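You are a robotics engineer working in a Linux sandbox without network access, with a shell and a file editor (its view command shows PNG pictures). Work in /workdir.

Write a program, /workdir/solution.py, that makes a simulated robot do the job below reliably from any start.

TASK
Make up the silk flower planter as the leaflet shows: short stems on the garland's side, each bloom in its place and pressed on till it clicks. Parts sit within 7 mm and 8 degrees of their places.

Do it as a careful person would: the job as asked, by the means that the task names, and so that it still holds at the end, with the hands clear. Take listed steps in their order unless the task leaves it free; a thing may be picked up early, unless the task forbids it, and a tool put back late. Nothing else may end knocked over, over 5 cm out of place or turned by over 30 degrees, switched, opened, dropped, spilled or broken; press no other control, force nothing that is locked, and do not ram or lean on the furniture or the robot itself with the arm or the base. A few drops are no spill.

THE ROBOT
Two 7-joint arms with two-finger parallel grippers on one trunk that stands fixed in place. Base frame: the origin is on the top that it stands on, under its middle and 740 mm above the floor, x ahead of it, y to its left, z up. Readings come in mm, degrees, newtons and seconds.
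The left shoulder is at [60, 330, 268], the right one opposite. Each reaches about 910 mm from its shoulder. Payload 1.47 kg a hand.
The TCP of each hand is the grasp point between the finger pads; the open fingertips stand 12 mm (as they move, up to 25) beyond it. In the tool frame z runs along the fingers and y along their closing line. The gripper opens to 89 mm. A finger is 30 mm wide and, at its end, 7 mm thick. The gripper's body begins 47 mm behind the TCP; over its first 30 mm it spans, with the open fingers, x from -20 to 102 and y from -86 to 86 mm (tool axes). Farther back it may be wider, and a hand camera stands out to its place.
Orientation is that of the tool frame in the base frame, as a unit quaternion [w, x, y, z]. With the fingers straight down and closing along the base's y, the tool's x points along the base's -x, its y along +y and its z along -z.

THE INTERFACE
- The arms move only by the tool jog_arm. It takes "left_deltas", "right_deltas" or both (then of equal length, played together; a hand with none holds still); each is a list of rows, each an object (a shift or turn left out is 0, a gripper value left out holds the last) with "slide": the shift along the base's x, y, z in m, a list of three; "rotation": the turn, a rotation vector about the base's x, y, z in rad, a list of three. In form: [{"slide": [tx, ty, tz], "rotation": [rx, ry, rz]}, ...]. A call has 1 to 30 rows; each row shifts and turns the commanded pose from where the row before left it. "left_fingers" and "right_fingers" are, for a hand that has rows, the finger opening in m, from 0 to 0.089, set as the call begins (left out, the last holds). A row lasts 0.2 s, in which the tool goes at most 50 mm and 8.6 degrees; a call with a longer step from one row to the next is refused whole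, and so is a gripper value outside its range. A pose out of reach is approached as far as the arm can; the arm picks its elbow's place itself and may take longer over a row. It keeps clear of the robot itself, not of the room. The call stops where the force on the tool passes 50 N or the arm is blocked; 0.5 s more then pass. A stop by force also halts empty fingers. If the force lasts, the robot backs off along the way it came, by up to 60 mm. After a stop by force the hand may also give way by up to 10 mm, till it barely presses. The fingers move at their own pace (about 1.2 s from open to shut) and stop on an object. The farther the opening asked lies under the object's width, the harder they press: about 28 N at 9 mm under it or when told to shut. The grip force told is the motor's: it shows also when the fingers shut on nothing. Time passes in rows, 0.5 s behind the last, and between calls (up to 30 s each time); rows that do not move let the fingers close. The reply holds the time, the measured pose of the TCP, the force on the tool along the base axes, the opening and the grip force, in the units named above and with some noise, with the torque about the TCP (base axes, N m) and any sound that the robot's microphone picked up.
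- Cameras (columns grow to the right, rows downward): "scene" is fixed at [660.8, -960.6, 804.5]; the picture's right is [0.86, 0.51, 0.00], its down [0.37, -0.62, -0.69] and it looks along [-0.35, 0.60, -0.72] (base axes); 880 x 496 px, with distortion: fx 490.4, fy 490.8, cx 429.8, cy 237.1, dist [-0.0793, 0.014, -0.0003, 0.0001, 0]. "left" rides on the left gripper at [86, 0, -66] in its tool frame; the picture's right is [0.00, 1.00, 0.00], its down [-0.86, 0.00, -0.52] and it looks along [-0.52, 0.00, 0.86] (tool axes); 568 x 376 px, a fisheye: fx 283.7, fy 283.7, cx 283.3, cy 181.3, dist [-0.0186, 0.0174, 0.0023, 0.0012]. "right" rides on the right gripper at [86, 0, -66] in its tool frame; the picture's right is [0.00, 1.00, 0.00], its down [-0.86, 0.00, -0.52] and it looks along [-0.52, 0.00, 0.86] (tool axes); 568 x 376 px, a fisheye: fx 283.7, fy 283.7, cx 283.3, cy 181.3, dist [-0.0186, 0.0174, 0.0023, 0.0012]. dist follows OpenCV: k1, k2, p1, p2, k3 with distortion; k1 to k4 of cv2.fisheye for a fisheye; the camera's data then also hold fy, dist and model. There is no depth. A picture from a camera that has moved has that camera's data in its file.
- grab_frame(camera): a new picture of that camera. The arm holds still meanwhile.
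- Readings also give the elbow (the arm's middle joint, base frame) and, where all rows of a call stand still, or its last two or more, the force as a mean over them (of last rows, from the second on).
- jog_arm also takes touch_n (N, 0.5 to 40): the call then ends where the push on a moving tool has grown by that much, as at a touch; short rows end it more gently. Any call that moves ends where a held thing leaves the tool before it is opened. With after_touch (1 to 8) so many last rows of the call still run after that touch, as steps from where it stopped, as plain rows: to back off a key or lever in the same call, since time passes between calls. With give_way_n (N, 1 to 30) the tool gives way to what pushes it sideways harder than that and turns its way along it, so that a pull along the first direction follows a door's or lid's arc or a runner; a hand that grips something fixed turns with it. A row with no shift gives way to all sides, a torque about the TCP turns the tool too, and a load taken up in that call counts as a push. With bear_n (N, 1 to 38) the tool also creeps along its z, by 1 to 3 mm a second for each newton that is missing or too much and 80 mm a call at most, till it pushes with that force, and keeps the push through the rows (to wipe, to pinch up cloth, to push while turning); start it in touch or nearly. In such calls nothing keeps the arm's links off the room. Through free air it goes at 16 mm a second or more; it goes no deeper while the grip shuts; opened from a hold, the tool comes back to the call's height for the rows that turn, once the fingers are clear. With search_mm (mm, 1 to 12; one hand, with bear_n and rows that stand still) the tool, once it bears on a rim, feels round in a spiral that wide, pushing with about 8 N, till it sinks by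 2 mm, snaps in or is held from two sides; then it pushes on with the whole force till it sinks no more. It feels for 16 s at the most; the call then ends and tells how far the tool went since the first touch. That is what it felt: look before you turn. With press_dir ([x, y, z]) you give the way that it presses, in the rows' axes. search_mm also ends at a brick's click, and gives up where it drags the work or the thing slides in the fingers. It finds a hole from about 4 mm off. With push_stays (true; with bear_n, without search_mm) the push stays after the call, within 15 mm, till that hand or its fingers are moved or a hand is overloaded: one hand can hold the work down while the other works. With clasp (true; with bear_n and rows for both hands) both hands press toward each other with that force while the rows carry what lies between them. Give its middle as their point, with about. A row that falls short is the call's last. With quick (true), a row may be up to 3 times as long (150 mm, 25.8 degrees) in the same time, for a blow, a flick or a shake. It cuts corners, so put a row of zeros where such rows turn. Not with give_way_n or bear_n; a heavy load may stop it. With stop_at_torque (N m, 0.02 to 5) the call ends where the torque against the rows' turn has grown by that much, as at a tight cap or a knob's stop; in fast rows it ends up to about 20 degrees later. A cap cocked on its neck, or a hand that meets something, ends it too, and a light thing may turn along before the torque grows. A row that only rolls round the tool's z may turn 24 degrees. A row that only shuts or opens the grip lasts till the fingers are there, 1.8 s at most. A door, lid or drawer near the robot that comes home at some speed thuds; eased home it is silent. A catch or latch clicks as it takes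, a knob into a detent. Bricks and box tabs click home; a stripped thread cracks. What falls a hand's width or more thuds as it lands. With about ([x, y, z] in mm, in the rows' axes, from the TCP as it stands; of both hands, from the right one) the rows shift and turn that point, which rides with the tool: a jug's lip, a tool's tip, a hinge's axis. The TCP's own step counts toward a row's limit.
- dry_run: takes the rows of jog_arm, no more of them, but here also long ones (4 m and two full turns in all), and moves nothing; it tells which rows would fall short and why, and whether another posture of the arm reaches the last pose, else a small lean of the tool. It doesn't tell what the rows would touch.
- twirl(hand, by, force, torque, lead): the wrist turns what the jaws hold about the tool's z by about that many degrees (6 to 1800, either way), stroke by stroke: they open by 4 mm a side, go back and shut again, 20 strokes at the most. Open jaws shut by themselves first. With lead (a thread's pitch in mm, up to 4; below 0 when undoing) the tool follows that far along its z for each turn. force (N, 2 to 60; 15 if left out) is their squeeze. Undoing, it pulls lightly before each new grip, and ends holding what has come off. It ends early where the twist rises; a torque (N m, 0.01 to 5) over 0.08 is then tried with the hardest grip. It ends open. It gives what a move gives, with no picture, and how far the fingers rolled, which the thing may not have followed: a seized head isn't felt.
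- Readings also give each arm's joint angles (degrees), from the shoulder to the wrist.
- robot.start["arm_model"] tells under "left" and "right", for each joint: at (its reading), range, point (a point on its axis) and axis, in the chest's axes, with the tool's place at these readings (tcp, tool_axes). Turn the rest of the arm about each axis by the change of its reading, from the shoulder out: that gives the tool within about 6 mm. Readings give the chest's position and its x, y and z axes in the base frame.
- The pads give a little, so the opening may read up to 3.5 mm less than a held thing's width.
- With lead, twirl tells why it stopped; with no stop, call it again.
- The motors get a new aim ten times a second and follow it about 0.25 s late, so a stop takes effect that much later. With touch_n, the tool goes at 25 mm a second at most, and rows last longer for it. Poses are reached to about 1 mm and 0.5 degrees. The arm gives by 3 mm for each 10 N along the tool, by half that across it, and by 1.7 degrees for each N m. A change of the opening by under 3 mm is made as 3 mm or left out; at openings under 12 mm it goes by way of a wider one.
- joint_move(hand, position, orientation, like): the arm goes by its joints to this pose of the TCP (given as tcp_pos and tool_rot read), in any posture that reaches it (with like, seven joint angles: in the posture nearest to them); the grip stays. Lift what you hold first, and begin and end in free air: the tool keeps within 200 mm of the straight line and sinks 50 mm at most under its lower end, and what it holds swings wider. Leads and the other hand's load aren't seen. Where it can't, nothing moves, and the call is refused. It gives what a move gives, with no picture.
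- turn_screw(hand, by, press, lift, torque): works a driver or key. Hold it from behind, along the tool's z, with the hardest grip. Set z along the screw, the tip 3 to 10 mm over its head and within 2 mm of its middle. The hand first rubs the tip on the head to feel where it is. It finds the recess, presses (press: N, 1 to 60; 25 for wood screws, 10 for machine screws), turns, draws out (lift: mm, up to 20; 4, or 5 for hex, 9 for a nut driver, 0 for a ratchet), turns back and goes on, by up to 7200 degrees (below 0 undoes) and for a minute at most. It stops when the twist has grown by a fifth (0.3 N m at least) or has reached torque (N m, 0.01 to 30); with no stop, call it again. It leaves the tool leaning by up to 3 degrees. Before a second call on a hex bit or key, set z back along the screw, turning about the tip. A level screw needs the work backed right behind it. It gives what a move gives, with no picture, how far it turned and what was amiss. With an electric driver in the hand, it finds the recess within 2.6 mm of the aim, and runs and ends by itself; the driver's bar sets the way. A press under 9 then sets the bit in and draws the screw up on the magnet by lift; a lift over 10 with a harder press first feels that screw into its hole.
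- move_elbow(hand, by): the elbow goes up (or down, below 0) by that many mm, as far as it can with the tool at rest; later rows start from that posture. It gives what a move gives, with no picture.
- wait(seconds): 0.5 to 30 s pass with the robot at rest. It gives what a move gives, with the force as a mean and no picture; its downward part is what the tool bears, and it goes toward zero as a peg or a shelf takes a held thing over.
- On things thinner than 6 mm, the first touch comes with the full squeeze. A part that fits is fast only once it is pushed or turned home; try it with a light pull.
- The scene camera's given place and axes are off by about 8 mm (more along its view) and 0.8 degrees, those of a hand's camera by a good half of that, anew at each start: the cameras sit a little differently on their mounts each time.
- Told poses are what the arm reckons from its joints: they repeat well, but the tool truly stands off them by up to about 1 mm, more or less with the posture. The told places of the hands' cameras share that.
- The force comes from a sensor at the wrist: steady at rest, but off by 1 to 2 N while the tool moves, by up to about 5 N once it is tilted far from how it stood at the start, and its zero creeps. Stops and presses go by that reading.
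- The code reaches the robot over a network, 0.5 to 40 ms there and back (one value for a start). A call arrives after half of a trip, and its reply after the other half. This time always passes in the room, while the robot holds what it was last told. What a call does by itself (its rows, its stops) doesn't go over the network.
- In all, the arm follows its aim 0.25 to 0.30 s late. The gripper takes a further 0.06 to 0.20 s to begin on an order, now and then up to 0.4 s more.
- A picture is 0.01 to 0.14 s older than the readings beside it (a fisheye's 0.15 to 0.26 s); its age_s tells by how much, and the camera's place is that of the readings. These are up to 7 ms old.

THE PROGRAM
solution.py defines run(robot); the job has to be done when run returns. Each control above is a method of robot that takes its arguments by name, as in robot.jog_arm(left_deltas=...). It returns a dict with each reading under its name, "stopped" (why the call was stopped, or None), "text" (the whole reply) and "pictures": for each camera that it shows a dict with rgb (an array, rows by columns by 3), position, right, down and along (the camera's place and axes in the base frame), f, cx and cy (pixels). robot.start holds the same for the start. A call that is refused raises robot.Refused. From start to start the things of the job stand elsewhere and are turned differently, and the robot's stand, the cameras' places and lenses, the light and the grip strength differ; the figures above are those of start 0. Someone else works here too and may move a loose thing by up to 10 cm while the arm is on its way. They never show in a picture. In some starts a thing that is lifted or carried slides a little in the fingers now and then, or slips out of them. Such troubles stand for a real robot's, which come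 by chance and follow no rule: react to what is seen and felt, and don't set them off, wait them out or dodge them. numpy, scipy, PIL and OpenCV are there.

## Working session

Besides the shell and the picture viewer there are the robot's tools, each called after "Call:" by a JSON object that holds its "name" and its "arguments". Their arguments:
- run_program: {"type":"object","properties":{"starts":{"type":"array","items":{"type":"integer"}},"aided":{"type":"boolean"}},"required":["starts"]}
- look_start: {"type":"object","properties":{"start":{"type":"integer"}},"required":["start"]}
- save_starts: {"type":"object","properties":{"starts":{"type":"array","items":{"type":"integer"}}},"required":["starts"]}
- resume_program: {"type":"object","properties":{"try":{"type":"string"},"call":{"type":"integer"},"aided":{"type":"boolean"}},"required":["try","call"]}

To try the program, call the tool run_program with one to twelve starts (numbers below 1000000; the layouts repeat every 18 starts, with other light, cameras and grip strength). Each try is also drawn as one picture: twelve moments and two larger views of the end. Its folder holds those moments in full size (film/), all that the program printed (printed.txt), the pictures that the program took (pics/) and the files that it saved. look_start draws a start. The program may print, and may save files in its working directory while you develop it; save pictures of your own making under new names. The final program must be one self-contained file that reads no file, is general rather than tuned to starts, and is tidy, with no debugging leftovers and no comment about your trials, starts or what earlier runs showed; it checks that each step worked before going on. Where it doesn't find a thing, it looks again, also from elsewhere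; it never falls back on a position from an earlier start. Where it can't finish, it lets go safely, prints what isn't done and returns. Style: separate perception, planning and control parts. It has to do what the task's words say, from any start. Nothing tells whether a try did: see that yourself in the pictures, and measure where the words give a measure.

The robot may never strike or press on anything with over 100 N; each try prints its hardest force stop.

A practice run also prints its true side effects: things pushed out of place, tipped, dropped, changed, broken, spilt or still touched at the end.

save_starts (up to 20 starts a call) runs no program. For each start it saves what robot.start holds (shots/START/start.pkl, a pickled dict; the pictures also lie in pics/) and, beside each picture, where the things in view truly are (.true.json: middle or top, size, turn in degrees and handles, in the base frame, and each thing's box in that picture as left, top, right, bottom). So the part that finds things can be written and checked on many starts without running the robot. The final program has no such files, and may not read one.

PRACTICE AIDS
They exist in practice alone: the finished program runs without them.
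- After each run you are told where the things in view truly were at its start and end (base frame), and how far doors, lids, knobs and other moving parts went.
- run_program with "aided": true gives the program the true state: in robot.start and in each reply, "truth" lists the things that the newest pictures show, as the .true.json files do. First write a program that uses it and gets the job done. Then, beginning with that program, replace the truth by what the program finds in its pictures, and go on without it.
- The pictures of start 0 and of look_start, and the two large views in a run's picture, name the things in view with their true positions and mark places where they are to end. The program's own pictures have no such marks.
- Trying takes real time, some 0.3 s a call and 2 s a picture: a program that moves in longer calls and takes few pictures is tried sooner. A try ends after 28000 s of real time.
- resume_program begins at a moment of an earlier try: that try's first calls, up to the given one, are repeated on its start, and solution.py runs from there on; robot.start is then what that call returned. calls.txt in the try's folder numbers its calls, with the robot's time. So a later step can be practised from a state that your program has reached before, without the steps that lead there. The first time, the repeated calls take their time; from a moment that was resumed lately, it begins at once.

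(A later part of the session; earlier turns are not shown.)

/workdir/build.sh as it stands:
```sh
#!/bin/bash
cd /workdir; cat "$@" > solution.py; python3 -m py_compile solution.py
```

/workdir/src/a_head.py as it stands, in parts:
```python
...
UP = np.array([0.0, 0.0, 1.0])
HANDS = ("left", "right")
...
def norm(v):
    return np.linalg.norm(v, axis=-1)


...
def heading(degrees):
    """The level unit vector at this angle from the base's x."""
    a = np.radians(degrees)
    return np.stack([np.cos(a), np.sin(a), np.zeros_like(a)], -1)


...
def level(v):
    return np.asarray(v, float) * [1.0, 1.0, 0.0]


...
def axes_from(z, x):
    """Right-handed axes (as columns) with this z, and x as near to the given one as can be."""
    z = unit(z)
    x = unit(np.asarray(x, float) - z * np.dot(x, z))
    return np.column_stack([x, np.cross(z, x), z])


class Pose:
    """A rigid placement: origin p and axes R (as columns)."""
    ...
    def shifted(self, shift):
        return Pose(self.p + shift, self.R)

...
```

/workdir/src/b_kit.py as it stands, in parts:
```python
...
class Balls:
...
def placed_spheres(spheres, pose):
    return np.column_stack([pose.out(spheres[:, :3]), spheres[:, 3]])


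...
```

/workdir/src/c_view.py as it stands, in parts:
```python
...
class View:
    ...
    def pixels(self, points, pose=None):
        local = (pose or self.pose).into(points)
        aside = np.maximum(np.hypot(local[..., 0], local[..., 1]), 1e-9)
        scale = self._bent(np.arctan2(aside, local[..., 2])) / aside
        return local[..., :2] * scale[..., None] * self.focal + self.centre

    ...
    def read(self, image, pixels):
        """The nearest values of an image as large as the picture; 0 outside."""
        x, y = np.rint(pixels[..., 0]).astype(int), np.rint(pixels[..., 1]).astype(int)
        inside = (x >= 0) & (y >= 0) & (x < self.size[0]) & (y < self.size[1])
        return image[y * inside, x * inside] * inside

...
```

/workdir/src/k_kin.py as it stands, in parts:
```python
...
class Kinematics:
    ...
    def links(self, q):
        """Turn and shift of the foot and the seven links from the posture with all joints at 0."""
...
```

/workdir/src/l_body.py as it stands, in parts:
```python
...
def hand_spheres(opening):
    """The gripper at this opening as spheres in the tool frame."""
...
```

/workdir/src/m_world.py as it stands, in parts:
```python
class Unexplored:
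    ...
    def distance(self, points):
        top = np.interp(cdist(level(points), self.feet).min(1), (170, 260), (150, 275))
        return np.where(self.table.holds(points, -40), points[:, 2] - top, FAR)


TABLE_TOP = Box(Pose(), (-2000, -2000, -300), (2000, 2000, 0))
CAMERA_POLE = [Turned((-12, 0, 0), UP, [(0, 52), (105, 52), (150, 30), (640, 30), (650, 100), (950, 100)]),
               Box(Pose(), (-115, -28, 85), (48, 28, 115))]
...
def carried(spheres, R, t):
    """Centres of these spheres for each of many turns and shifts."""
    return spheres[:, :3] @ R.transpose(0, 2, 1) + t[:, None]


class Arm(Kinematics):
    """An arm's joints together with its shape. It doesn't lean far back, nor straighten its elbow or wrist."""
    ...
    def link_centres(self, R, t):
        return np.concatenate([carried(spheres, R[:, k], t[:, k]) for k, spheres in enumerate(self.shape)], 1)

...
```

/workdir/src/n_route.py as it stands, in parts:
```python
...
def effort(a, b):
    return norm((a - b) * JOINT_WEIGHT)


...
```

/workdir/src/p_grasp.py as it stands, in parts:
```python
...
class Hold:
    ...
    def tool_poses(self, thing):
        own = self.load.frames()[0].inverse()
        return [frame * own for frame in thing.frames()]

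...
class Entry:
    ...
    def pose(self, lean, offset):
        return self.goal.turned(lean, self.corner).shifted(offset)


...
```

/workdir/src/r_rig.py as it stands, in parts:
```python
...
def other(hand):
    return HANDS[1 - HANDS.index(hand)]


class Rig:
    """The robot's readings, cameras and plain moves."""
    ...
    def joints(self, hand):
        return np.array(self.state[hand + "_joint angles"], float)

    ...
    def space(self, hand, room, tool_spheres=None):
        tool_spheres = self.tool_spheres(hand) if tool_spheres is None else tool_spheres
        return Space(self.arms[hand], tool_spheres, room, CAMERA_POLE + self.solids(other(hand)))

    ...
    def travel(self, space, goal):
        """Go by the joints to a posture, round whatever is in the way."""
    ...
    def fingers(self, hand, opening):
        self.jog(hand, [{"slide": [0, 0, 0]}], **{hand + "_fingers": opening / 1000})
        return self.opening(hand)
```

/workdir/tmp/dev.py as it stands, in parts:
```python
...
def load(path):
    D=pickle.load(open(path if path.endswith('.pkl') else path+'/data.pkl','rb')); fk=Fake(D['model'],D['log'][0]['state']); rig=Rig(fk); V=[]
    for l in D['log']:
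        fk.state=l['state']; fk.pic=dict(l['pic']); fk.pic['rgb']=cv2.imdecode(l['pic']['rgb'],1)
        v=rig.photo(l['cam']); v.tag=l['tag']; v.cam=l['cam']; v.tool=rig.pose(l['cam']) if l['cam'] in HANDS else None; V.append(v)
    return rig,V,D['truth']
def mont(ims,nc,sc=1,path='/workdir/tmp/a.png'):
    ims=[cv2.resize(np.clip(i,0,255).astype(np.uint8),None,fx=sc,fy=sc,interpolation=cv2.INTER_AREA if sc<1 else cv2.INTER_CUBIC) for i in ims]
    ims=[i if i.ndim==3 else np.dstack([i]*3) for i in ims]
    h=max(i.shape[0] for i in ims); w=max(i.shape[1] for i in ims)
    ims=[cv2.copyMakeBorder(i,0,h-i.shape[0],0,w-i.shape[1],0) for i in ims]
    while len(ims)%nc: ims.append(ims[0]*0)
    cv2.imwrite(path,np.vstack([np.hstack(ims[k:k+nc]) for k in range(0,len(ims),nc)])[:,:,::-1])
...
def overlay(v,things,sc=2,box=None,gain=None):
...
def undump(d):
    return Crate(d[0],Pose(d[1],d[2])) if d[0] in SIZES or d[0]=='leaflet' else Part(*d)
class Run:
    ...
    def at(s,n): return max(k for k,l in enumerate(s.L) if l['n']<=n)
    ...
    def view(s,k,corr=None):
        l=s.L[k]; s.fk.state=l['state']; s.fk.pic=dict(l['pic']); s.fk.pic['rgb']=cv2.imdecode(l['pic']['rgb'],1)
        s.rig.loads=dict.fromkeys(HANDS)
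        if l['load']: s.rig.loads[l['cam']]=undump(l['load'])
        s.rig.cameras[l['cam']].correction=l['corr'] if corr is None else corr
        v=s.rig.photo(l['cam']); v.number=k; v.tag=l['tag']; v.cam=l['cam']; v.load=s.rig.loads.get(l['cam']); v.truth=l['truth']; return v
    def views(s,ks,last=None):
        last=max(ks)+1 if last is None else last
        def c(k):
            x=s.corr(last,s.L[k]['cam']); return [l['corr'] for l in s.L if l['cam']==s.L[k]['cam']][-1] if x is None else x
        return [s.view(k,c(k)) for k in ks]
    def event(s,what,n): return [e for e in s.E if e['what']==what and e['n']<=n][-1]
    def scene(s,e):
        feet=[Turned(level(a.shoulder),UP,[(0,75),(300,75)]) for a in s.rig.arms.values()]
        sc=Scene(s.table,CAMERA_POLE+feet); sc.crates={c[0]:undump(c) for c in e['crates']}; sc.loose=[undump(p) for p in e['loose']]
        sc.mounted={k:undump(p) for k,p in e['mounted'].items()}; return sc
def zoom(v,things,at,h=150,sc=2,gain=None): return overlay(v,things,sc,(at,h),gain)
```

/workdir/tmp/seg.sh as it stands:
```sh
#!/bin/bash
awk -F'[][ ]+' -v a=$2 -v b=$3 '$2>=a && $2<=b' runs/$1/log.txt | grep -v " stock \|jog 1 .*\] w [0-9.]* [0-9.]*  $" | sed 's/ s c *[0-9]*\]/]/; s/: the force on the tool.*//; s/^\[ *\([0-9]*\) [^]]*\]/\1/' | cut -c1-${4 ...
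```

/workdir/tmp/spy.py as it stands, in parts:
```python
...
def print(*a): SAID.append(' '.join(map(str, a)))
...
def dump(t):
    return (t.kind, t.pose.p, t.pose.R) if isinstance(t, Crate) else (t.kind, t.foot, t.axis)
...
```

View /workdir/tmp/a.png

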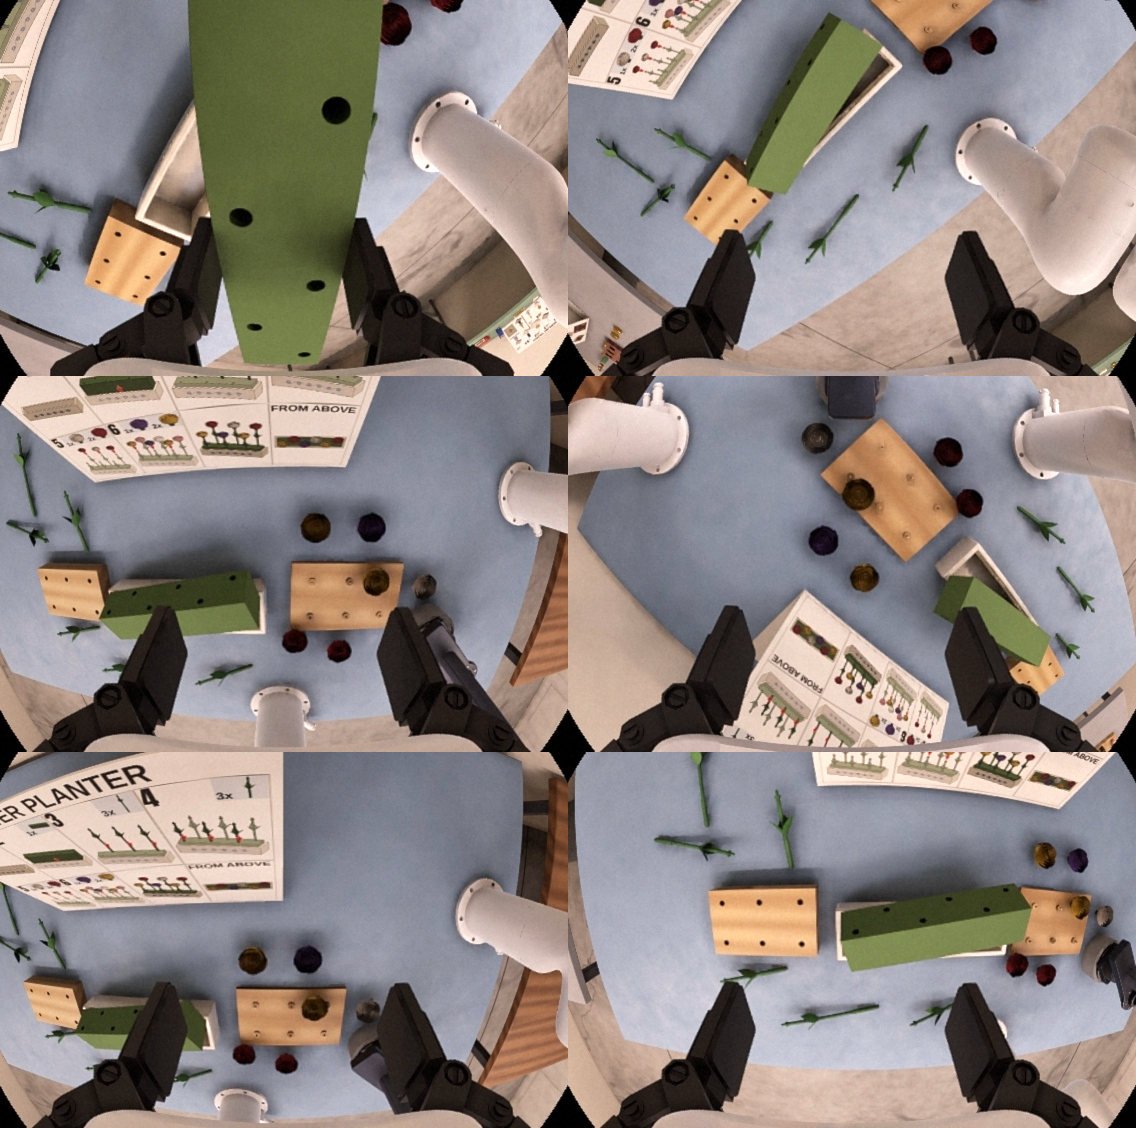

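```bash
cd /workdir && python3 - <<'E'
import glob,re
for f in sorted(glob.glob('runs/0[12]*/log.txt')):
    out=[];last=None
    for l in open(f):
        m=re.match(r'\[ *(\d+) +(\d+)s',l)
        if not m: continue
        n,t=int(m[1]),int(m[2])
        if '] picked' in l and 'None' not in l: last=(l.split('picked')[1].split()[1],t)
        if '] load d' in l and last:
            v=[float(x) for x in re.findall(r'-?\d+\.\d*',l.split('load d')[1].split('|')[0])]
            if max(abs(x) for x in v[:3])>3.5: out.append(f"slide {last[0]}+{t-last[1]}s {v}")
        if 'TROUBLE' in l and ('left the tool' in l or 'no longer in the hand' in l or 'come along' in l): out.append(f"OUT {last and last[0]}+{last and t-last[1]}s @{n} {l.split('TROUBLE')[1][-60:].strip()}")
    if out: print(f[5:-8],' ; '.join(out)[:600])
E
```

```text
018_start1 slide long+10s [1.7, 0.1, -3.7, 2.9]
018_start9 slide holder+17s [12.5, -0.3, 5.9, 11.3] ; OUT long+61s @294 g stem did not come along ['run', 'run', 'advance', 'pick'] ; OUT long+63s @297 red one ['survey', 'rise', 'travel', '<genexpr>', '_swing']
020_start2 slide long+7s [-3.6, 0.4, 0.8, 2.2] ; slide long+90s [-9.0, -0.4, 0.4, 5.3]
020_start4 OUT holder+92s @133 now the measured one ['pick', 'withdraw', 'glide', 'feel']
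020_start6 OUT long+2s @170 ['inspect', 'travel', '<genexpr>', '_swing', '_joint_move'] ; OUT short+166s @401 ow the measured one ['recover', 'set_down', 'sink', 'feel'] ; OUT short+1s @460 ['inspect', 'travel', '<genexpr>', '_swing', '_joint_move']
020_start9 OUT long+53s @253 now the measured one ['pick', 'withdraw', 'glide', 'feel']
021_start18 slide holder+7s [0.4, 0.4, 5.2, 0.1]
021_start19 OUT holder+93s @134 now the measured one ['pick', 'withdraw', 'glide', 'feel']
021_start21 OUT short+59s @360 now the measured one ['pick', 'withdraw', 'glide', 'feel']
021_start25 slide holder+81s [-1.1, 0.0, 6.5, 0.1] ; OUT red+3s @1125 ['inspect', 'travel', '<genexpr>', '_swing', '_joint_move']
021_start26 slide holder+12s [0.0, -0.1, 6.7, 0.0]
021_start30 slide yellow+12s [-11.2, -0.5, -1.1, 26.5] ; slide yellow+12s [-10.8, -0.1, -0.9, 26.2]
021_start32 OUT red+40s @835 e ['sweep', 'travel', '<genexpr>', '_swing', '_joint_move']
021_start34 OUT holder+84s @130 now the measured one ['pick', 'withdraw', 'glide', 'feel'] ; OUT short+46s @528 e ['sweep', 'travel', '<genexpr>', '_swing', '_joint_move'] ; slide red+8s [-5.8, -4.0, 1.3, 17.0]
021_start35 slide purple+13s [-0.6, -7.1, -0.2, 13.8]
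025_start38 slide long+8s [-21.2, 0.2, 14.1, 19.6]
025_start40 slide holder+6s [-0.0, -0.5, 5.3, 0.1] ; OUT holder+8s @80 e ['bring', 'travel', '<genexpr>', '_swing', '_joint_move']
025_start42 OUT short+136s @437 now the measured one ['pick', 'withdraw', 'glide', 'feel']
025_start44 OUT None+Nones @76 now the measured one ['pick', 'withdraw', 'glide', 'feel']
```

```bash
cd /workdir && tmp/seg.sh 025_start43 380 700 200 | head -50; grep " stock " runs/025_start43/log.txt | cut -c1-460 | tail -3; cat > tmp/q.py <<'E'
exec(open('/workdir/tmp/dev.py').read())
R=Run('025_start43')
k=R.at(468); 
print([(j,R.L[j]['n'],R.L[j]['tag'],R.L[j]['cam']) for j in range(k-5,k+3)])
e=R.event('plan',600); sc=R.scene(e); w=[p for p in sc.loose if p.kind=='white'][0]; print(w.middle,w.axis,w.lean)
e0=R.event('restudy',468); w0=undump(e0['thing']); print(w0.middle,w0.axis)
ims=[overlay(R.view(j),[w0],1) for j in range(k-2,k+1)]
V=R.views(R.event('stock',600)['views']); V.sort(key=lambda v:norm(v.pixels(w.middle)-v.centre))
ims+=[zoom(v,[w],w.middle,180,4) for v in V[:3]]
mont(ims,3)
E
python3 tmp/q.py
```

```text
381    jog 9 [308.9 381.9  31.8] F [-0.1  0.2  0.1] w 25.9 0.2  
384 picked right short [293.  371.1  16.5] -> [281.9 236.1  87.1] mount True cost 10+12+126 open 26 w 8.1
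392 load dfoot [-0.2  0.2 -0.3] dang 0.3 | 
392 holder 
398 load dfoot [ 0.7 -0.  -0.4] dang 1.3 | 
400    jog 8 [265.3 225.8 109.5] F [ 0.4  0.1 -0.1] w 8.1 28.0  
401    jog 7 [264.5 225.7 100.5] F [1.  0.2 0. ] w 8.1 27.8  
411 stem stands 4 
411 PLAN left red [148.2 -79.1  28.1] -> [393.2 303.8 220.8] mount True cost 0+8+7 open 62
420 restudy red moved [-0.3 -0.1 -1.2] 
425    jog 9 [151.5 -88.3  35. ] F [-0.4  0.5  0.4] w 62.4 0.0  
428 picked left red [147.9 -79.2  27. ] -> [393.2 303.8 220.8] mount True cost 0+3+7 open 62 w 42.9
435 load dfoot [-0.3  0.5 -0.2] dang 1.2 | 
435 stem 1 
439 load dfoot [-0.1  0.1 -0. ] dang 0.2 | 
439 stem 1 
441    jog 9 [405.8 304.5 231.8] F [-0.3  0.   0.3] w 42.9 27.1  
450    jog 1 [406.4 304.6 229.5] F [ 0.3  0.  18.3] w 42.9 28.2  ['heard: snap']
453 PLAN left white [163.6 223.5  27.3] -> [334.4 245.9 220.8] mount True cost 0+11+7 open 62
461 restudy white moved [ 0.1  0.4 -0.5] 
466    jog 9 [160.2 214.6  35.8] F [-0.3  0.1  0.2] w 61.6 0.0  ['heard: thud']
468 TROUBLE the fingers closed to 34 mm on the white bloom ['advance', 'pick', 'grip']
507 TROUBLE no way is found to bring the white bloom to its place ['run', 'run', 'advance', 'next_move']
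545 TROUBLE no way is found to bring the white bloom to its place ['run', 'run', 'advance', 'next_move']
582 TROUBLE no way is found to bring the white bloom to its place ['run', 'run', 'advance', 'next_move']
618 TROUBLE no way is found to bring the white bloom to its place ['run', 'run', 'advance', 'next_move']
655 TROUBLE no way is found to bring the white bloom to its place ['run', 'run', 'advance', 'next_move']
691 TROUBLE no way is found to bring the white bloom to its place ['run', 'run', 'advance', 'next_move']
693 end; pictures 165
[618  961s c271] stock 10 views; unseen [] | holder[338,268,39] leaflet[616,66,132] planter[339,269,26] block[534,435,18] board[165,68,5] red[211,128,38] white[68,228,21] yellow[79,158,28] yellow[246,288,27] purple[45,86,28] long[395,301,115] long[334,244,114] long[275,183,114] short[401,353,87] short[342,294,87] short[280,236,87] red[395,301,221]
[655 1032s c331] stock 10 views; unseen [] | holder[338,268,39] leaflet[616,67,132] planter[339,269,26] block[534,435,18] board[166,68,5] red[211,129,37] white[68,228,21] yellow[79,159,28] yellow[246,287,28] purple[45,87,27] long[395,301,115] long[334,244,114] long[275,183,114] short[401,353,87] short[342,294,87] short[280,236,87] red[395,301,221]
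[691 1102s c388] stock 10 views; unseen [] | holder[338,268,39] leaflet[616,66,132] planter[340,269,26] block[534,435,18] board[165,68,5] red[211,128,38] white[65,231,14] yellow[246,287,27] yellow[79,159,28] purple[45,86,28] long[395,301,115] long[334,244,114] long[275,183,114] short[401,353,87] short[342,294,87] short[280,236,87] red[395,301,221]
[(93, 432, 'press_bloom', 'left'), (94, 435, 'press_bloom', 'left'), (95, 439, 'bring', 'left'), (96, 458, 'pick', 'left'), (97, 461, 'pick', 'left'), (98, 465, 'pick', 'left'), (99, 471, 'survey', 'scene'), (100, 475, 'sweep', 'left')]
[ 67.12 228.18  20.14] [-0.86 -0.02  0.5 ] 59.767483049810814
[163.63 223.54  27.32] [ 0. -0.  1.]
```

View /workdir/tmp/a.png

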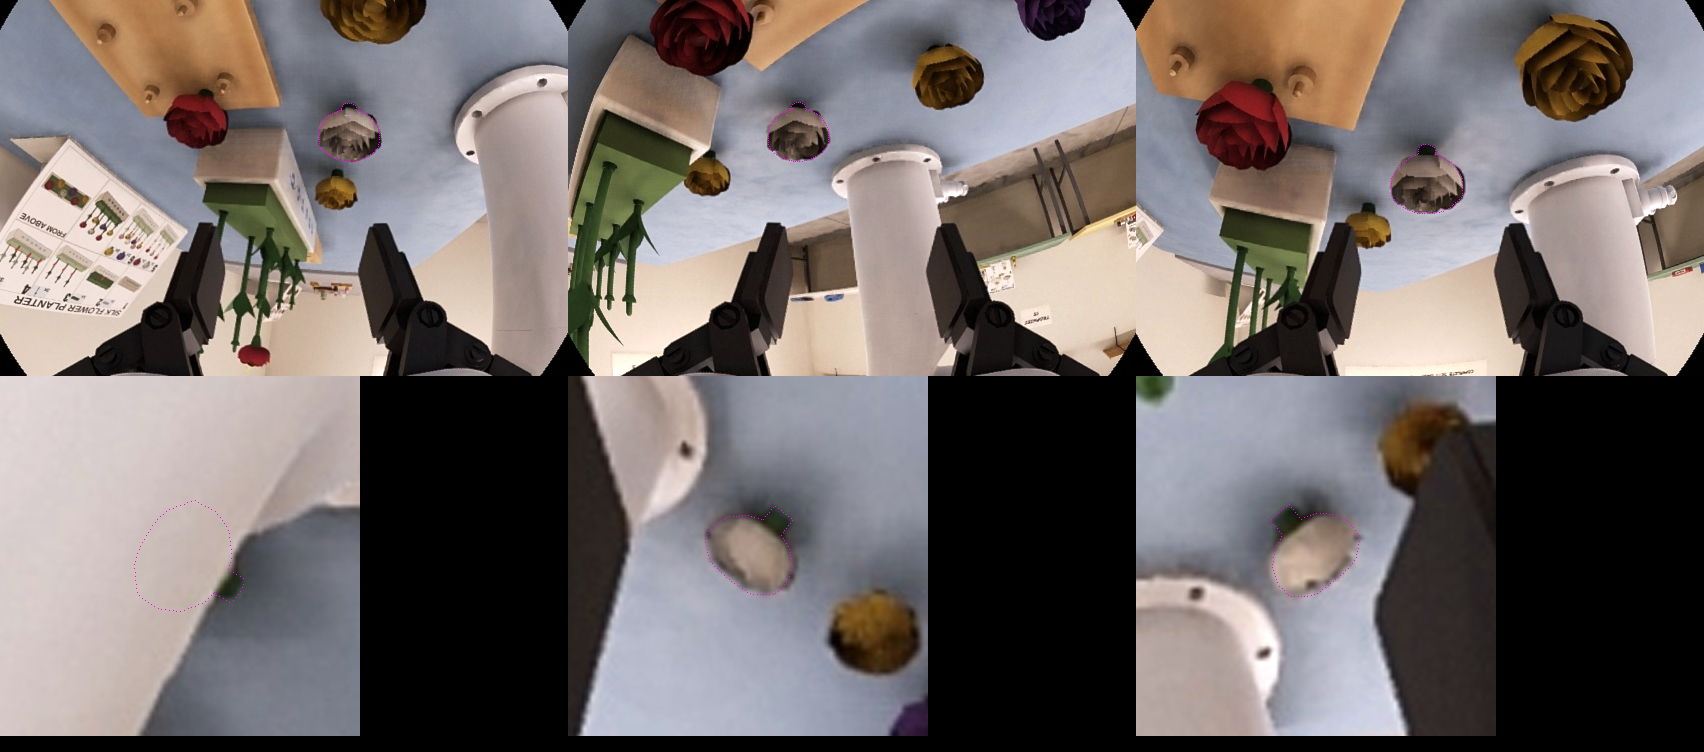

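```bash
cd /workdir && for s in 37 38 39 41 42 44 45 46 47; do echo "== $s"; grep "TROUBLE\|mount False" runs/025_start$s/log.txt | grep -v picked | sed 's/ s c *[0-9]*\]/]/' | cut -c1-190; done
```

```text
== 37
== 38
[187  287s c 34] PLAN right long [ 291.  -100.4    9.6] -> [279.1  76.2  14.7] mount False cost 84+38+5 open 26
[578  855s c 86] PLAN right yellow [ 756.9 -436.4   25. ] -> [ 537.  -303.4   27. ] mount False cost 20+46+5 open 62
[623  957s c 99] TROUBLE the yellow bloom is no longer where it was seen ['run', 'advance', 'pick', 'confirm']
== 39
[190  299s c 45] PLAN left long [736.1 300.4   8.8] -> [616.1 294.6  14.7] mount False cost 46+4+5 open 26
== 41
== 42
[280  436s c 59] PLAN left short [  90.6 -224.    16.6] -> [117.8 131.1  16.3] mount False cost 134+33+60 open 26
[296  473s c 61] TROUBLE the left hand came to a stop 4 mm from its aim ['pick', 'travel', '<genexpr>', '_swing', 'glide']
[346  560s c 96] PLAN left short [  91.4 -223.4   17.5] -> [117.8 131.1  16.3] mount False cost 134+78+59 open 26
[365  604s c100] TROUBLE the left arm finds no free way ['run', 'advance', 'set_down', 'bring', 'travel']
[437  740s c128] TROUBLE the right arm was stopped: stopped in row 2 (right hand): the held thing left the tool; the commanded pose is now the measured one ['pick', 'withdraw', 'glide', 'fee
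[498  855s c169] TROUBLE the fingers came to a stop 17 mm short of the short stem ['advance', 'pick', 'grip']
[549  947s c210] PLAN left short [ 160.5 -255.4   12. ] -> [374.5   8.3  16.3] mount False cost 24+3+11 open 26
[684 1185s c228] TROUBLE the red bloom is no longer where it was seen ['run', 'advance', 'pick', 'confirm']
== 44
[ 76  117s c 17] TROUBLE the right arm was stopped: stopped in row 2 (right hand): the held thing left the tool; the commanded pose is now the measured one ['pick', 'withdraw', 'glide', 'fee
[153  233s c 27] TROUBLE the holder sticks 5 mm above its place ['run', 'run', 'advance', 'seat_holder', 'sink']
[462  734s c104] TROUBLE no way is found to bring the short stem to its place ['run', 'run', 'advance', 'next_move']
[513  851s c152] PLAN left short [ 105.4 -221.3   16.2] -> [257.1  51.8  16.3] mount False cost 77+33+32 open 17
== 45
[325  492s c 47] PLAN left short [ 141.6 -207.    16.3] -> [344.9  39.6  16.3] mount False cost 13+19+9 open 26
[363  569s c 49] TROUBLE the short stem is no longer where it was seen ['run', 'advance', 'pick', 'confirm']
== 46
[191  293s c 46] PLAN left long [536.6 329.9   9.6] -> [527.2 229.9  14.7] mount False cost 24+13+2 open 26
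[466  693s c 69] TROUBLE the red bloom is no longer where it was seen ['run', 'advance', 'pick', 'confirm']
[503  738s c115] PLAN right red [385.6 103.8  13.6] -> [304.4 -56.5  20.5] mount False cost 17+32+22 open 62
[703 1067s c146] TROUBLE the right hand came to a stop 25 mm from its aim ['bring', 'travel', '<genexpr>', '_swing', 'glide']
== 47
[ 71  112s c 19] TROUBLE the fingers came to a stop 9 mm short of the holder ['advance', 'pick', 'grip']
[381  600s c106] TROUBLE no way is found to bring the short stem to its place ['run', 'run', 'advance', 'next_move']
[429  706s c141] PLAN left short [  91.  -203.6   16.1] -> [176.4 106.1  16.3] mount False cost 13+33+10 open 26
[528  861s c148] TROUBLE the short stem does not go in ['run', 'advance', 'plant_stem', 'probe']
[736 1217s c236] TROUBLE no way is found to bring the white bloom to its place ['run', 'run', 'advance', 'next_move']
```

```bash
cd /workdir && tmp/seg.sh 025_start44 60 200 190; echo; tmp/seg.sh 025_start47 50 130 190 | head -20; echo; tmp/seg.sh 025_start47 470 600 190 | head -60
```

```text
62 calib right [-0.69, -0.93, 10.62, 0.02, -0.11, -0.29] True
69 restudy holder moved [ 0.4  0.  -0.4] 
74    jog 9 [ 448.4 -250.3   69.9] F [-0.4 -0.3  0.3] w 76.0 0.0  
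76    jog 2 [ 448.6 -249.8   99.4] F [-0.5 -0.1 -0.1] w 46.1 0.0 stopped in row 2 (right hand): the held thing left the tool; the comma 
76 TROUBLE the right arm was stopped: stopped in row 2 (right hand): the held thing left the tool; the commanded pose is now the measured one ['pick', 'withdraw', 'glide', 'feel']
121 PLAN right holder [ 456.3 -240.9   31. ] -> [ 367.6 -296.4   39. ] mount True cost 0+6+16 open 76
128 restudy holder moved [ 0.1  0.1 -0. ] 
133    jog 9 [ 456.6 -241.    70. ] F [-0.3 -0.1  0. ] w 76.0 0.1  
136 picked right holder [ 456.4 -240.8   31. ] -> [ 367.6 -296.4   39. ] mount True cost 0+1+16 open 76 w 56.0
142 load d [ 0.1  0.3 -0.4] 0.0 | 
146 load d [0.1 0.2 0.3] 0.0 | 
147    jog 3 [ 360.7 -302.5  140.8] F [-0.4  0.2 -1.3] w 56.0 24.9  
148    jog 7 [ 361.  -303.6  127.7] F [-0.5  0.1 -1.2] w 56.0 24.8  
149    jog 8 [ 356.3 -298.   128.2] F [-0.7  0.1 -0.6] w 56.0 24.9 stopped in row 8 (right hand)
151    jog 8 [ 355.2 -308.8  120.2] F [ 1.7  2.1 -0.2] w 56.0 24.5  
152    jog 3 [ 364.9 -298.5  113.3] F [-0.1  0.1 -1.4] w 56.0 24.6  
153    jog 8 [ 366.4 -298.4   81.7] F [-0.8 -0.6 -0.4] w 56.0 25.2 stopped in row 7 (right hand)
153 TROUBLE the holder sticks 5 mm above its place ['run', 'run', 'advance', 'seat_holder', 'sink']
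193 load d [-0.2 -0.2  3.5] 0.0 | 
196 PLAN right holder [ 422.1 -615.    31. ] -> [ 364.6 -297.6   39. ] mount True cost 0+0+19 open 76

59 calib right [0.57, 2.56, -0.87, -0.03, -0.19, 0.28] True
66 restudy holder moved [-0.4 -0.1  0. ] 
71    jog 9 [ 452.6 -213.3   78.7] F [ 0.5 -0.3  2. ] w 76.0 0.6 stopped in row 7 (right hand)
71 TROUBLE the fingers came to a stop 9 mm short of the holder ['advance', 'pick', 'grip']
100 dev 29 [-28.  -0.  -1.  99. -13.  85. 107.] [0.6, 0.1, -29.6, 98.5, -12.8, 85.2, 107.5]
109 PLAN right holder [ 500.2 -237.5   31. ] -> [ 393.3 -292.5   39. ] mount True cost 0+6+17 open 76
116 restudy holder moved [ 0.  -0.2  0. ] 
121    jog 9 [ 499.6 -237.7   70. ] F [ 0.1 -0.1  0.2] w 76.0 0.1  
124 picked right holder [ 500.2 -237.7   31. ] -> [ 393.3 -292.5   39. ] mount True cost 0+2+17 open 76 w 55.9
130 load d [-0.2  0.7  0.3] 0.1 | 

470 picked right short [177.  105.8  16.5] -> [ 310.2 -229.9   87.4] mount True cost 10+12+41 open 26 w 8.0
478 load dfoot [ 0.1 -0.5 -0.2] dang 0.6 | 
478 holder 
483 load dfoot [ 0.5 -0.1 -0.5] dang 0.9 | 
485    jog 9 [ 310.7 -208.9  111.9] F [ 0.2  0.  -0.1] w 8.0 28.1 stopped in row 9 (right hand)
488    jog 8 [ 310.6 -212.7  115.6] F [0.4 0.  0.6] w 8.0 27.8 stopped in row 6 (right hand)
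491    jog 9 [ 310.8 -205.8  115.7] F [ 0.5 -0.2  0.7] w 8.0 28.4 stopped in row 6 (right hand)
494    jog 9 [ 313.6 -211.1  115.5] F [ 0.2 -0.2  0.3] w 8.0 27.5 stopped in row 7 (right hand)
497    jog 9 [ 307.3 -207.4  115.5] F [ 0.3 -0.3  0.4] w 8.0 27.9 stopped in row 6 (right hand)
500    jog 9 [ 313.4 -208.   115.5] F [ 0.4 -0.1  0.7] w 8.0 27.9 stopped in row 7 (right hand)
503    jog 9 [ 307.6 -210.7  115.2] F [0.4 0.1 0.7] w 8.0 27.4 stopped in row 6 (right hand)
506    jog 9 [ 313.7 -214.8  115.6] F [0.7 0.  0.7] w 8.0 27.6 stopped in row 7 (right hand)
509    jog 9 [ 307.7 -203.9  115.2] F [0.4 0.  0.5] w 8.0 27.5 stopped in row 6 (right hand)
512    jog 9 [ 307.7 -215.4  115.6] F [ 0.5 -0.1  0.5] w 8.0 28.1 stopped in row 7 (right hand)
515    jog 9 [ 313.8 -203.6  115.3] F [ 0.6 -0.1  0.5] w 8.0 28.2 stopped in row 6 (right hand)
518    jog 9 [ 316.  -209.7  115.2] F [ 0.5 -0.2  0.5] w 8.0 27.6 stopped in row 7 (right hand)
521    jog 8 [ 305.3 -209.   115.4] F [ 0.7 -0.2  0.4] w 8.0 27.8 stopped in row 6 (right hand)
524    jog 9 [ 310.8 -216.3  115.5] F [0.3 0.  0.4] w 8.0 27.9 stopped in row 6 (right hand)
527    jog 9 [ 310.9 -202.4  115.5] F [0.4 0.1 0.4] w 8.0 28.4 stopped in row 7 (right hand)
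528 TROUBLE the short stem does not go in ['run', 'advance', 'plant_stem', 'probe']
```

```bash
cd /workdir && python3 - <<'E'
import glob,re,collections
C=collections.Counter()
for f in sorted(glob.glob('runs/02[15]*/log.txt')):
    kind=None;z=[]
    def flush():
        if kind and z and kind!='holder':
            C[kind in('long','short'),len([a for a in z if a[1]])]+=1
            if any(a[1] for a in z): print(f[5:-8],kind,z[0][2],' '.join(f"{a[0]}{'*'*a[1]}" for a in z[:9]))
    for l in open(f):
        if '] picked' in l or 'PLAN' in l:
            flush(); z=[]; kind=l.split('picked')[1].split()[1] if '] picked' in l and 'None' not in l and 'True' in l else None
        m=re.match(r'\[ *(\d+).*jog ([789]|1\d) \[([^]]*)\]',l)
        if m and kind: z.append((float(m[3].split()[2]),'stopped' in l,m[1]))
    flush()
print(C)
E
```

```text
021_start19 long 207 133.9* 128.8 116.0*
021_start21 short 434 120.0* 119.8* 119.6* 120.1* 113.0 100.7
021_start21 yellow 678 184.2* 177.9*
021_start23 white 1031 232.7*
021_start26 short 306 117.6* 111.0 102.1
021_start26 short 359 172.6 135.8*
021_start29 short 303 170.3 148.0*
021_start32 long 292 110.8* 110.8* 111.0* 111.0* 110.9* 110.9* 110.9* 110.9* 111.1*
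021_start33 white 543 234.0*
021_start34 short 319 120.4* 120.6* 120.6* 120.6* 114.4 101.6
021_start34 purple 878 192.3* 192.3* 185.2*
021_start35 white 495 232.3*
021_start35 yellow 577 183.7* 183.9* 183.4* 183.9* 177.4
025_start37 long 182 127.7* 127.9* 120.2 99.0
025_start37 short 276 116.5* 109.9 102.6
025_start38 white 443 231.2*
025_start38 red 480 231.3*
025_start39 short 286 114.5* 118.2* 117.9* 118.2* 110.4 102.7
025_start41 long 186 166.5* 166.6* 159.2 121.7
025_start41 short 271 113.1* 102.3
025_start41 short 350 110.9 101.4*
025_start44 white 653 235.0*
025_start44 red 694 231.8*
025_start46 red 572 232.3*
025_start47 short 313 114.7* 114.7* 108.6 98.8
025_start47 short 485 111.9* 115.6* 115.7* 115.5* 115.5* 115.5* 115.2* 115.6* 115.2*
025_start47 short 680 116.6* 116.6* 108.3 100.7
Counter({(True, 0): 118, (False, 0): 108, (False, 1): 8, (True, 1): 6, (True, 2): 5, (True, 4): 3, (False, 2): 1, (True, 16): 1, (False, 3): 1, (False, 4): 1, (True, 15): 1})
```

```bash
cd /workdir && cat > tmp/q.py <<'E'
exec(open('/workdir/tmp/dev.py').read())
rows=[]
for f in sorted(glob.glob('runs/02[1-5]*/data.pkl')):
    D=pickle.load(open(f,'rb')); st=D['log'][0]['state']
    arms={h:Arm(h,D['model'][h],st['chest position']) for h in HANDS}
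    for m in D['moves']:
        h=m['hand']; a=arms[h]; o=arms[other(h)]; q=np.array(m['like']); q0=np.array(m['q'][h])
        rows.append((f[5:-9],m['n'],h,m['ok'],q,q0,np.array(m['q'][other(h)]),m['width'],a,o))
pickle.dump([(r[:8]) for r in rows],open('tmp/moves.pkl','wb'))
names=None; G=[]
for run,n,h,ok,q,q0,qo,w,a,o in rows:
    qs=np.linspace(q0,q,6)[1:]
    R,t=a.links(qs); L=a.link_centres(R,t); p,tR=a.tool_poses(R,t); hs=hand_spheres(np.clip(w,0,89)); T=carried(hs,tR,p)
    Lo=o.link_centres(*o.links(qo))[0]; sp=np.column_stack([Lo,o.link_radii])
    obs={'pole':CAMERA_POLE,'ofoot':[Balls(sp[o.link_of==0])],'osh':[Balls(sp[(o.link_of==1)|(o.link_of==2)])],'oarm':[Balls(sp[o.link_of>2]),Balls(placed_spheres(hand_spheres(88),o.pose(qo)))]}
    g={}
    for on,S in obs.items():
        for ln,(C,r) in {'up':(L[:,(a.link_of==2)|(a.link_of==3)],a.link_radii[(a.link_of==2)|(a.link_of==3)]),'fore':(L[:,(a.link_of==4)|(a.link_of==5)],a.link_radii[(a.link_of==4)|(a.link_of==5)]),'wr':(L[:,a.link_of==6],a.link_radii[a.link_of==6]),'hand':(T,hs[:,3])}.items():
            d=np.min([s.distance(C.reshape(-1,3)).reshape(C.shape[:2])-r for s in S],0).min(1); g[ln+'-'+on]=(d.min(),d[-1])
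    own=np.column_stack([L[0],a.link_radii])
    for on,sel in (('foot',a.link_of==0),('sh',(a.link_of==1)|(a.link_of==2))):
        B=Balls(own[sel]) if on=='foot' else None
        for ln,(C,r) in {'wr':(L[:,a.link_of==6],a.link_radii[a.link_of==6]),'hand':(T,hs[:,3])}.items():
            d=np.array([(Balls(np.column_stack([L[k],a.link_radii])[sel]).distance(C[k])-r).min() for k in range(5)]); g[ln+'-'+on]=(d.min(),d[-1])
    names=list(g); G.append([g[k] for k in names])
G=np.array(G); ok=np.array([r[3] for r in rows])
pickle.dump((names,G,ok),open('tmp/gaps.pkl','wb'))
print(len(ok),(~ok).sum())
for k,nm in enumerate(names): print(nm,np.sort(G[ok,k,1])[[0,1,3,10,30]].round())
for r,g in zip(rows,G):
    if not r[3] and effort(r[4],r[5])<20:
        k=np.argsort(g[:,1])[:3]; print(r[0],r[1],r[2],r[4].round(),round(effort(r[4],r[5])),[(names[j],round(g[j,1])) for j in k])
E
python3 tmp/q.py
```

```text
7106 52
up-pole [33. 34. 35. 43. 59.]
fore-pole [22. 22. 23. 25. 29.]
wr-pole [22. 23. 24. 25. 28.]
hand-pole [15. 17. 18. 21. 31.]
up-ofoot [378. 379. 387. 400. 418.]
fore-ofoot [163. 186. 195. 210. 235.]
wr-ofoot [ 85.  86. 102. 121. 133.]
hand-ofoot [26. 26. 29. 39. 52.]
up-osh [251. 269. 274. 290. 308.]
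fore-osh [108. 115. 122. 134. 147.]
wr-osh [34. 35. 36. 46. 60.]
hand-osh [18. 19. 21. 23. 26.]
up-oarm [239. 265. 290. 295. 311.]
fore-oarm [ 69.  72.  74. 101. 122.]
wr-oarm [54. 59. 62. 65. 76.]
hand-oarm [48. 52. 53. 67. 86.]
wr-foot [117. 130. 137. 149. 163.]
hand-foot [21. 27. 32. 45. 64.]
wr-sh [45. 58. 69. 74. 83.]
hand-sh [19. 27. 28. 33. 42.]
021_start23 448 right [ 77.  27.  -1.  98. -10.  46. -59.] 11 [('hand-osh', 14), ('hand-ofoot', 40), ('fore-pole', 69)]
021_start23 449 right [ 77.  27.  -1.  98. -10.  46. -59.] 8 [('hand-osh', 14), ('hand-ofoot', 40), ('fore-pole', 69)]
021_start23 455 right [ 84.  51.  -7.  66.  -1.  73. 149.] 9 [('hand-osh', 24), ('wr-osh', 29), ('hand-ofoot', 29)]
021_start23 456 right [ 84.  51.  -7.  66.  -1.  73. 149.] 5 [('hand-osh', 24), ('wr-osh', 29), ('hand-ofoot', 29)]
021_start35 662 right [68. 34.  0. 76. 36. 85. 21.] 11 [('hand-osh', 9), ('hand-ofoot', 61), ('fore-pole', 113)]
021_start35 663 right [68. 34.  0. 76. 36. 85. 21.] 6 [('hand-osh', 9), ('hand-ofoot', 61), ('fore-pole', 113)]
021_start35 714 right [72. 35.  3. 73. 10. 84. 33.] 17 [('hand-osh', 22), ('hand-ofoot', 48), ('fore-pole', 91)]
021_start35 715 right [72. 35.  3. 73. 10. 84. 33.] 9 [('hand-osh', 22), ('hand-ofoot', 48), ('fore-pole', 91)]
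021_start35 715 right [72. 34.  3. 77. 12. 81. 35.] 4 [('hand-osh', 24), ('hand-ofoot', 45), ('fore-pole', 92)]
021_start35 717 right [72. 35.  3. 73. 10. 84. 33.] 6 [('hand-osh', 22), ('hand-ofoot', 48), ('fore-pole', 91)]
022_start23 51 left [  36.  -44. -107.  165.   -9.   62. -134.] 10 [('hand-foot', 33), ('hand-sh', 75), ('wr-sh', 118)]
022_start23 52 left [  36.  -44. -107.  165.   -9.   62. -134.] 5 [('hand-foot', 33), ('hand-sh', 75), ('wr-sh', 118)]
025_start36 195 left [ 81.  18.  -4. 106.  27.  55.  59.] 17 [('hand-osh', 11), ('hand-ofoot', 18), ('fore-pole', 63)]
025_start36 196 left [ 81.  18.  -4. 106.  27.  55.  59.] 8 [('hand-osh', 11), ('hand-ofoot', 18), ('fore-pole', 63)]
025_start36 548 left [ 71.  21.   5. 100.  28.  61.  48.] 10 [('hand-osh', 21), ('hand-ofoot', 36), ('fore-pole', 78)]
025_start36 549 left [ 71.  21.   5. 100.  28.  61.  48.] 6 [('hand-osh', 21), ('hand-ofoot', 36), ('fore-pole', 78)]
025_start36 550 left [65. 24.  9. 93. 32. 68. 36.] 12 [('hand-osh', 17), ('hand-ofoot', 41), ('fore-pole', 87)]
025_start36 550 left [68. 22.  7. 97. 30. 64. 42.] 7 [('hand-osh', 18), ('hand-ofoot', 38), ('fore-pole', 82)]
025_start36 552 left [65. 24.  9. 93. 32. 68. 36.] 12 [('hand-osh', 17), ('hand-ofoot', 41), ('fore-pole', 87)]
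025_start41 604 right [ 75.  30.   8.  76. -29.  75. -69.] 20 [('hand-osh', 21), ('fore-pole', 65), ('up-pole', 102)]
025_start41 604 right [ 77.  27.   6.  84. -36.  68. -70.] 10 [('hand-osh', 19), ('fore-pole', 53), ('wr-osh', 82)]
025_start41 605 right [ 77.  27.   6.  84. -36.  68. -70.] 5 [('hand-osh', 19), ('fore-pole', 53), ('wr-osh', 82)]
025_start42 292 left [  69.   37.    5.   65.   24.   98. -139.] 11 [('hand-osh', 19), ('hand-ofoot', 71), ('fore-pole', 103)]
025_start42 292 left [  68.   36.    6.   67.   23.   95. -123.] 5 [('hand-osh', 27), ('hand-ofoot', 71), ('fore-pole', 100)]
025_start42 294 left [  69.   37.    5.   65.   24.   98. -139.] 7 [('hand-osh', 19), ('hand-ofoot', 71), ('fore-pole', 103)]
025_start42 486 left [83. 36. -4. 80. -1. 76. 44.] 14 [('hand-osh', 24), ('wr-osh', 35), ('hand-ofoot', 35)]
025_start42 487 left [83. 36. -4. 80. -1. 76. 44.] 7 [('hand-osh', 24), ('wr-osh', 35), ('hand-ofoot', 35)]
025_start42 550 left [84. 36. -5. 80. -0. 76. 43.] 15 [('hand-osh', 24), ('wr-osh', 35), ('hand-ofoot', 35)]
025_start42 551 left [84. 36. -5. 80. -0. 76. 43.] 7 [('hand-osh', 24), ('wr-osh', 35), ('hand-ofoot', 35)]
025_start46 699 right [ 74.  27.  10.  76. -35.  78. -71.] 17 [('hand-osh', 36), ('fore-pole', 49), ('up-pole', 110)]
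025_start46 699 right [ 74.  25.  11.  85. -41.  71. -70.] 9 [('hand-osh', 22), ('fore-pole', 54), ('wr-osh', 93)]
025_start46 699 right [ 74.  25.  12.  89. -44.  67. -69.] 4 [('hand-osh', 22), ('fore-pole', 53), ('wr-osh', 76)]
025_start46 701 right [ 74.  25.  11.  85. -41.  71. -70.] 6 [('hand-osh', 22), ('fore-pole', 54), ('wr-osh', 93)]
```

```bash
cd /workdir && cat > tmp/exp.py <<'E'

import pickle
def run(robot):
    rig = Rig(robot); out = []; rng = np.random.default_rng(1)
    def row(a, b): return {"slide": ((b.p - a.p) / 1000).tolist(), "rotation": Rotation.from_matrix(b.R @ a.R.T).as_rotvec().tolist()}
    hand = 'right'; arm = rig.arms[hand]
    # a neutral pose ahead of the arm
    sp = rig.space(hand, [TABLE_TOP])
    q = np.array([0, 0, 0, 100, 0, 80, 0.]); rig.travel(sp, q)
    for w in (26,):
        rig.fingers(hand, w)
        here = rig.pose(hand)
        for k in range(6):
            az = rng.uniform(-40, 110); d = heading(az); tilt = rng.uniform(5, 50); yaw = az + 180 + rng.uniform(-70, 70)
            z = heading(yaw) * np.sin(np.radians(tilt)) - UP * np.cos(np.radians(tilt))
            R = axes_from(z, heading(rng.uniform(0, 360)))
            a = Pose(level(arm.shoulder) + 220 * d + 30 * UP, R); b = a.shifted(-160 * d)
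            r = robot.dry_run(right_deltas=[row(here, a), row(a, b)])
            print(k, r['text'][:900]); print([x for x in r if x != 'text'])
E
./build.sh src/*.py tmp/exp.py
```

```text
(no output)
```

Call:
{"name": "run_program", "arguments": {"starts": [0], "aided": true}}

```text
start 0: the program ran to its end; ended at 7 s after 9 calls; force stops 0; side effects: none; picture: runs/026_start0/film.png
truly, at the start (base frame, mm): garland planter middle [323.0, -425.0, 26.0], turned -132.0 degrees; stem holder middle [441.0, -217.0, 31.0], turned 149.0 degrees; short stem middle [164.0, -197.0, 12.0], turned -41.0 degrees; long stem middle [217.0, 60.0, 11.0], turned -24.0 degrees; short stem middle [182.0, -128.0, 66.0], turned -45.0 degrees; long stem middle [61.0, -202.0, 11.0], turned -40.0 degrees; short stem middle [269.0, -274.0, 12.0], turned -155.0 degrees; long stem middle [311.0, -34.0, 11.0], turned -87.0 degrees; silk bloom middle [551.0, -592.0, 20.0], turned -121.0 degrees; silk bloom middle [494.0, -547.0, 20.0], turned 102.0 degrees; silk bloom middle [702.0, -412.0, 20.0], turned -176.0 degrees; silk bloom middle [631.0, -378.0, 20.0], turned -142.0 degrees; silk bloom middle [531.0, -377.0, 30.0], turned -38.0 degrees; silk bloom middle [663.0, -575.0, 20.0], turned -35.0 degrees; planter leaflet middle [550.0, -11.0, 133.0], turned -45.0 degrees; stem block middle [202.0, -103.0, 18.0], turned -45.0 degrees
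truly, at the end (base frame, mm): garland planter middle [323.0, -425.0, 26.0], turned -132.0 degrees; stem holder middle [441.0, -217.0, 31.0], turned 149.0 degrees; short stem middle [164.0, -197.0, 12.0], turned -41.0 degrees; long stem middle [217.0, 60.0, 11.0], turned -24.0 degrees; short stem middle [182.0, -128.0, 66.0], turned -45.0 degrees; long stem middle [61.0, -202.0, 11.0], turned -40.0 degrees; short stem middle [269.0, -274.0, 12.0], turned -155.0 degrees; long stem middle [311.0, -34.0, 11.0], turned -87.0 degrees; silk bloom middle [551.0, -592.0, 20.0], turned -121.0 degrees; silk bloom middle [494.0, -547.0, 20.0], turned 102.0 degrees; silk bloom middle [702.0, -412.0, 20.0], turned -176.0 degrees; silk bloom middle [631.0, -378.0, 20.0], turned -142.0 degrees; silk bloom middle [531.0, -377.0, 30.0], turned -38.0 degrees; silk bloom middle [663.0, -575.0, 20.0], turned -35.0 degrees; planter leaflet middle [550.0, -11.0, 133.0], turned -45.0 degrees; bloom board middle [569.0, -470.0, 12.0], turned -45.0 degrees
0 right hand would fall short: row 2 (row 2: the arm would meet the robot's body; short by 50.0 mm and 0.0 degrees; no clear posture reaches the last pose from here)
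['stopped', 'right hand would fall short', 'truth', 'pictures']
1 right hand would fall short: row 2 (row 2: joint 4 at its end (1 is at the shoulder); short by 60.0 mm and 0.0 degrees; no clear posture reaches the last pose from here)
['stopped', 'right hand would fall short', 'truth', 'pictures']
2 right hand would fall short: row 1, 2 (row 1: the arm would meet the robot's body; short by 31.0 mm and 11.0 degrees; no clear posture reaches the last pose from here)
['stopped', 'right hand would fall short', 'truth', 'pictures']
3 right hand would fall short: row 2 (row 2: the arm would meet the robot's body; short by 47.0 mm and 0.0 degrees; no clear posture reaches the last pose from here)
['stopped', 'right hand would fall short', 'truth', 'pictures']
4 right hand would fall short: row 2 (row 2: joint 4 at its end (1 is at the shoulder); short by 59.0 mm and 0.0 degrees; no clear posture reaches the last pose from here)
['stopped', 'right hand would fall short', 'truth', 'pictures']
5 right hand would fall short: row 2 (row 2: the arm would meet the robot's body; short by 69.0 mm and 0.0 degrees; no clear posture reaches the last pose from here)
['stopped', 'right hand would fall short', 'truth', 'pictures']
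```

```bash
cd /workdir && cat > tmp/exp.py <<'E'

import pickle
def run(robot):
    rig = Rig(robot); out = []; rng = np.random.default_rng(1)
    def row(a, b): return {"slide": ((b.p - a.p) / 1000).tolist(), "rotation": Rotation.from_matrix(b.R @ a.R.T).as_rotvec().tolist()}
    hand = 'right'; arm = rig.arms[hand]
    rig.travel(rig.space('left', [TABLE_TOP]), np.array([-60, -20, 0, 100, 0, 80, -137.]))
    for what, centre, azs, q, count, zs in (('own', level(arm.shoulder), (-60, 110), [0, 0, 0, 100, 0, 80, 0.], 330, (15, 60)), ('other', level(rig.arms['left'].shoulder), (-100, 0), [55, 10, 0, 90, 0, 80, 0.], 220, (15, 60)), ('pole', np.array([-12, 0, 0.]), (-100, 60), [30, 0, 0, 100, 0, 80, 0.], 120, (15, 60))):
        rig.travel(rig.space(hand, [TABLE_TOP]), np.array(q))
        for w in (26, 62):
            rig.fingers(hand, w)
            here = rig.pose(hand)
            for k in range(count // 2):
                az = rng.uniform(*azs); d = heading(az); tilt = rng.uniform(0, 60); yaw = az + 180 + rng.uniform(-100, 100)
                z = heading(yaw) * np.sin(np.radians(tilt)) - UP * np.cos(np.radians(tilt))
                R = axes_from(z, heading(az + rng.uniform(-130, 130)))
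                a = Pose(centre + 230 * d + rng.uniform(*zs) * UP, R); b = a.shifted(-190 * d)
                r = robot.dry_run(right_deltas=[row(here, a), row(a, b)])
                out.append((what, w, centre, a.p, b.p, R, r['text'], rig.joints('left')))
    pickle.dump(out, open('dry.pkl', 'wb'))
E
./build.sh src/*.py tmp/exp.py
```

```text
(no output)
```

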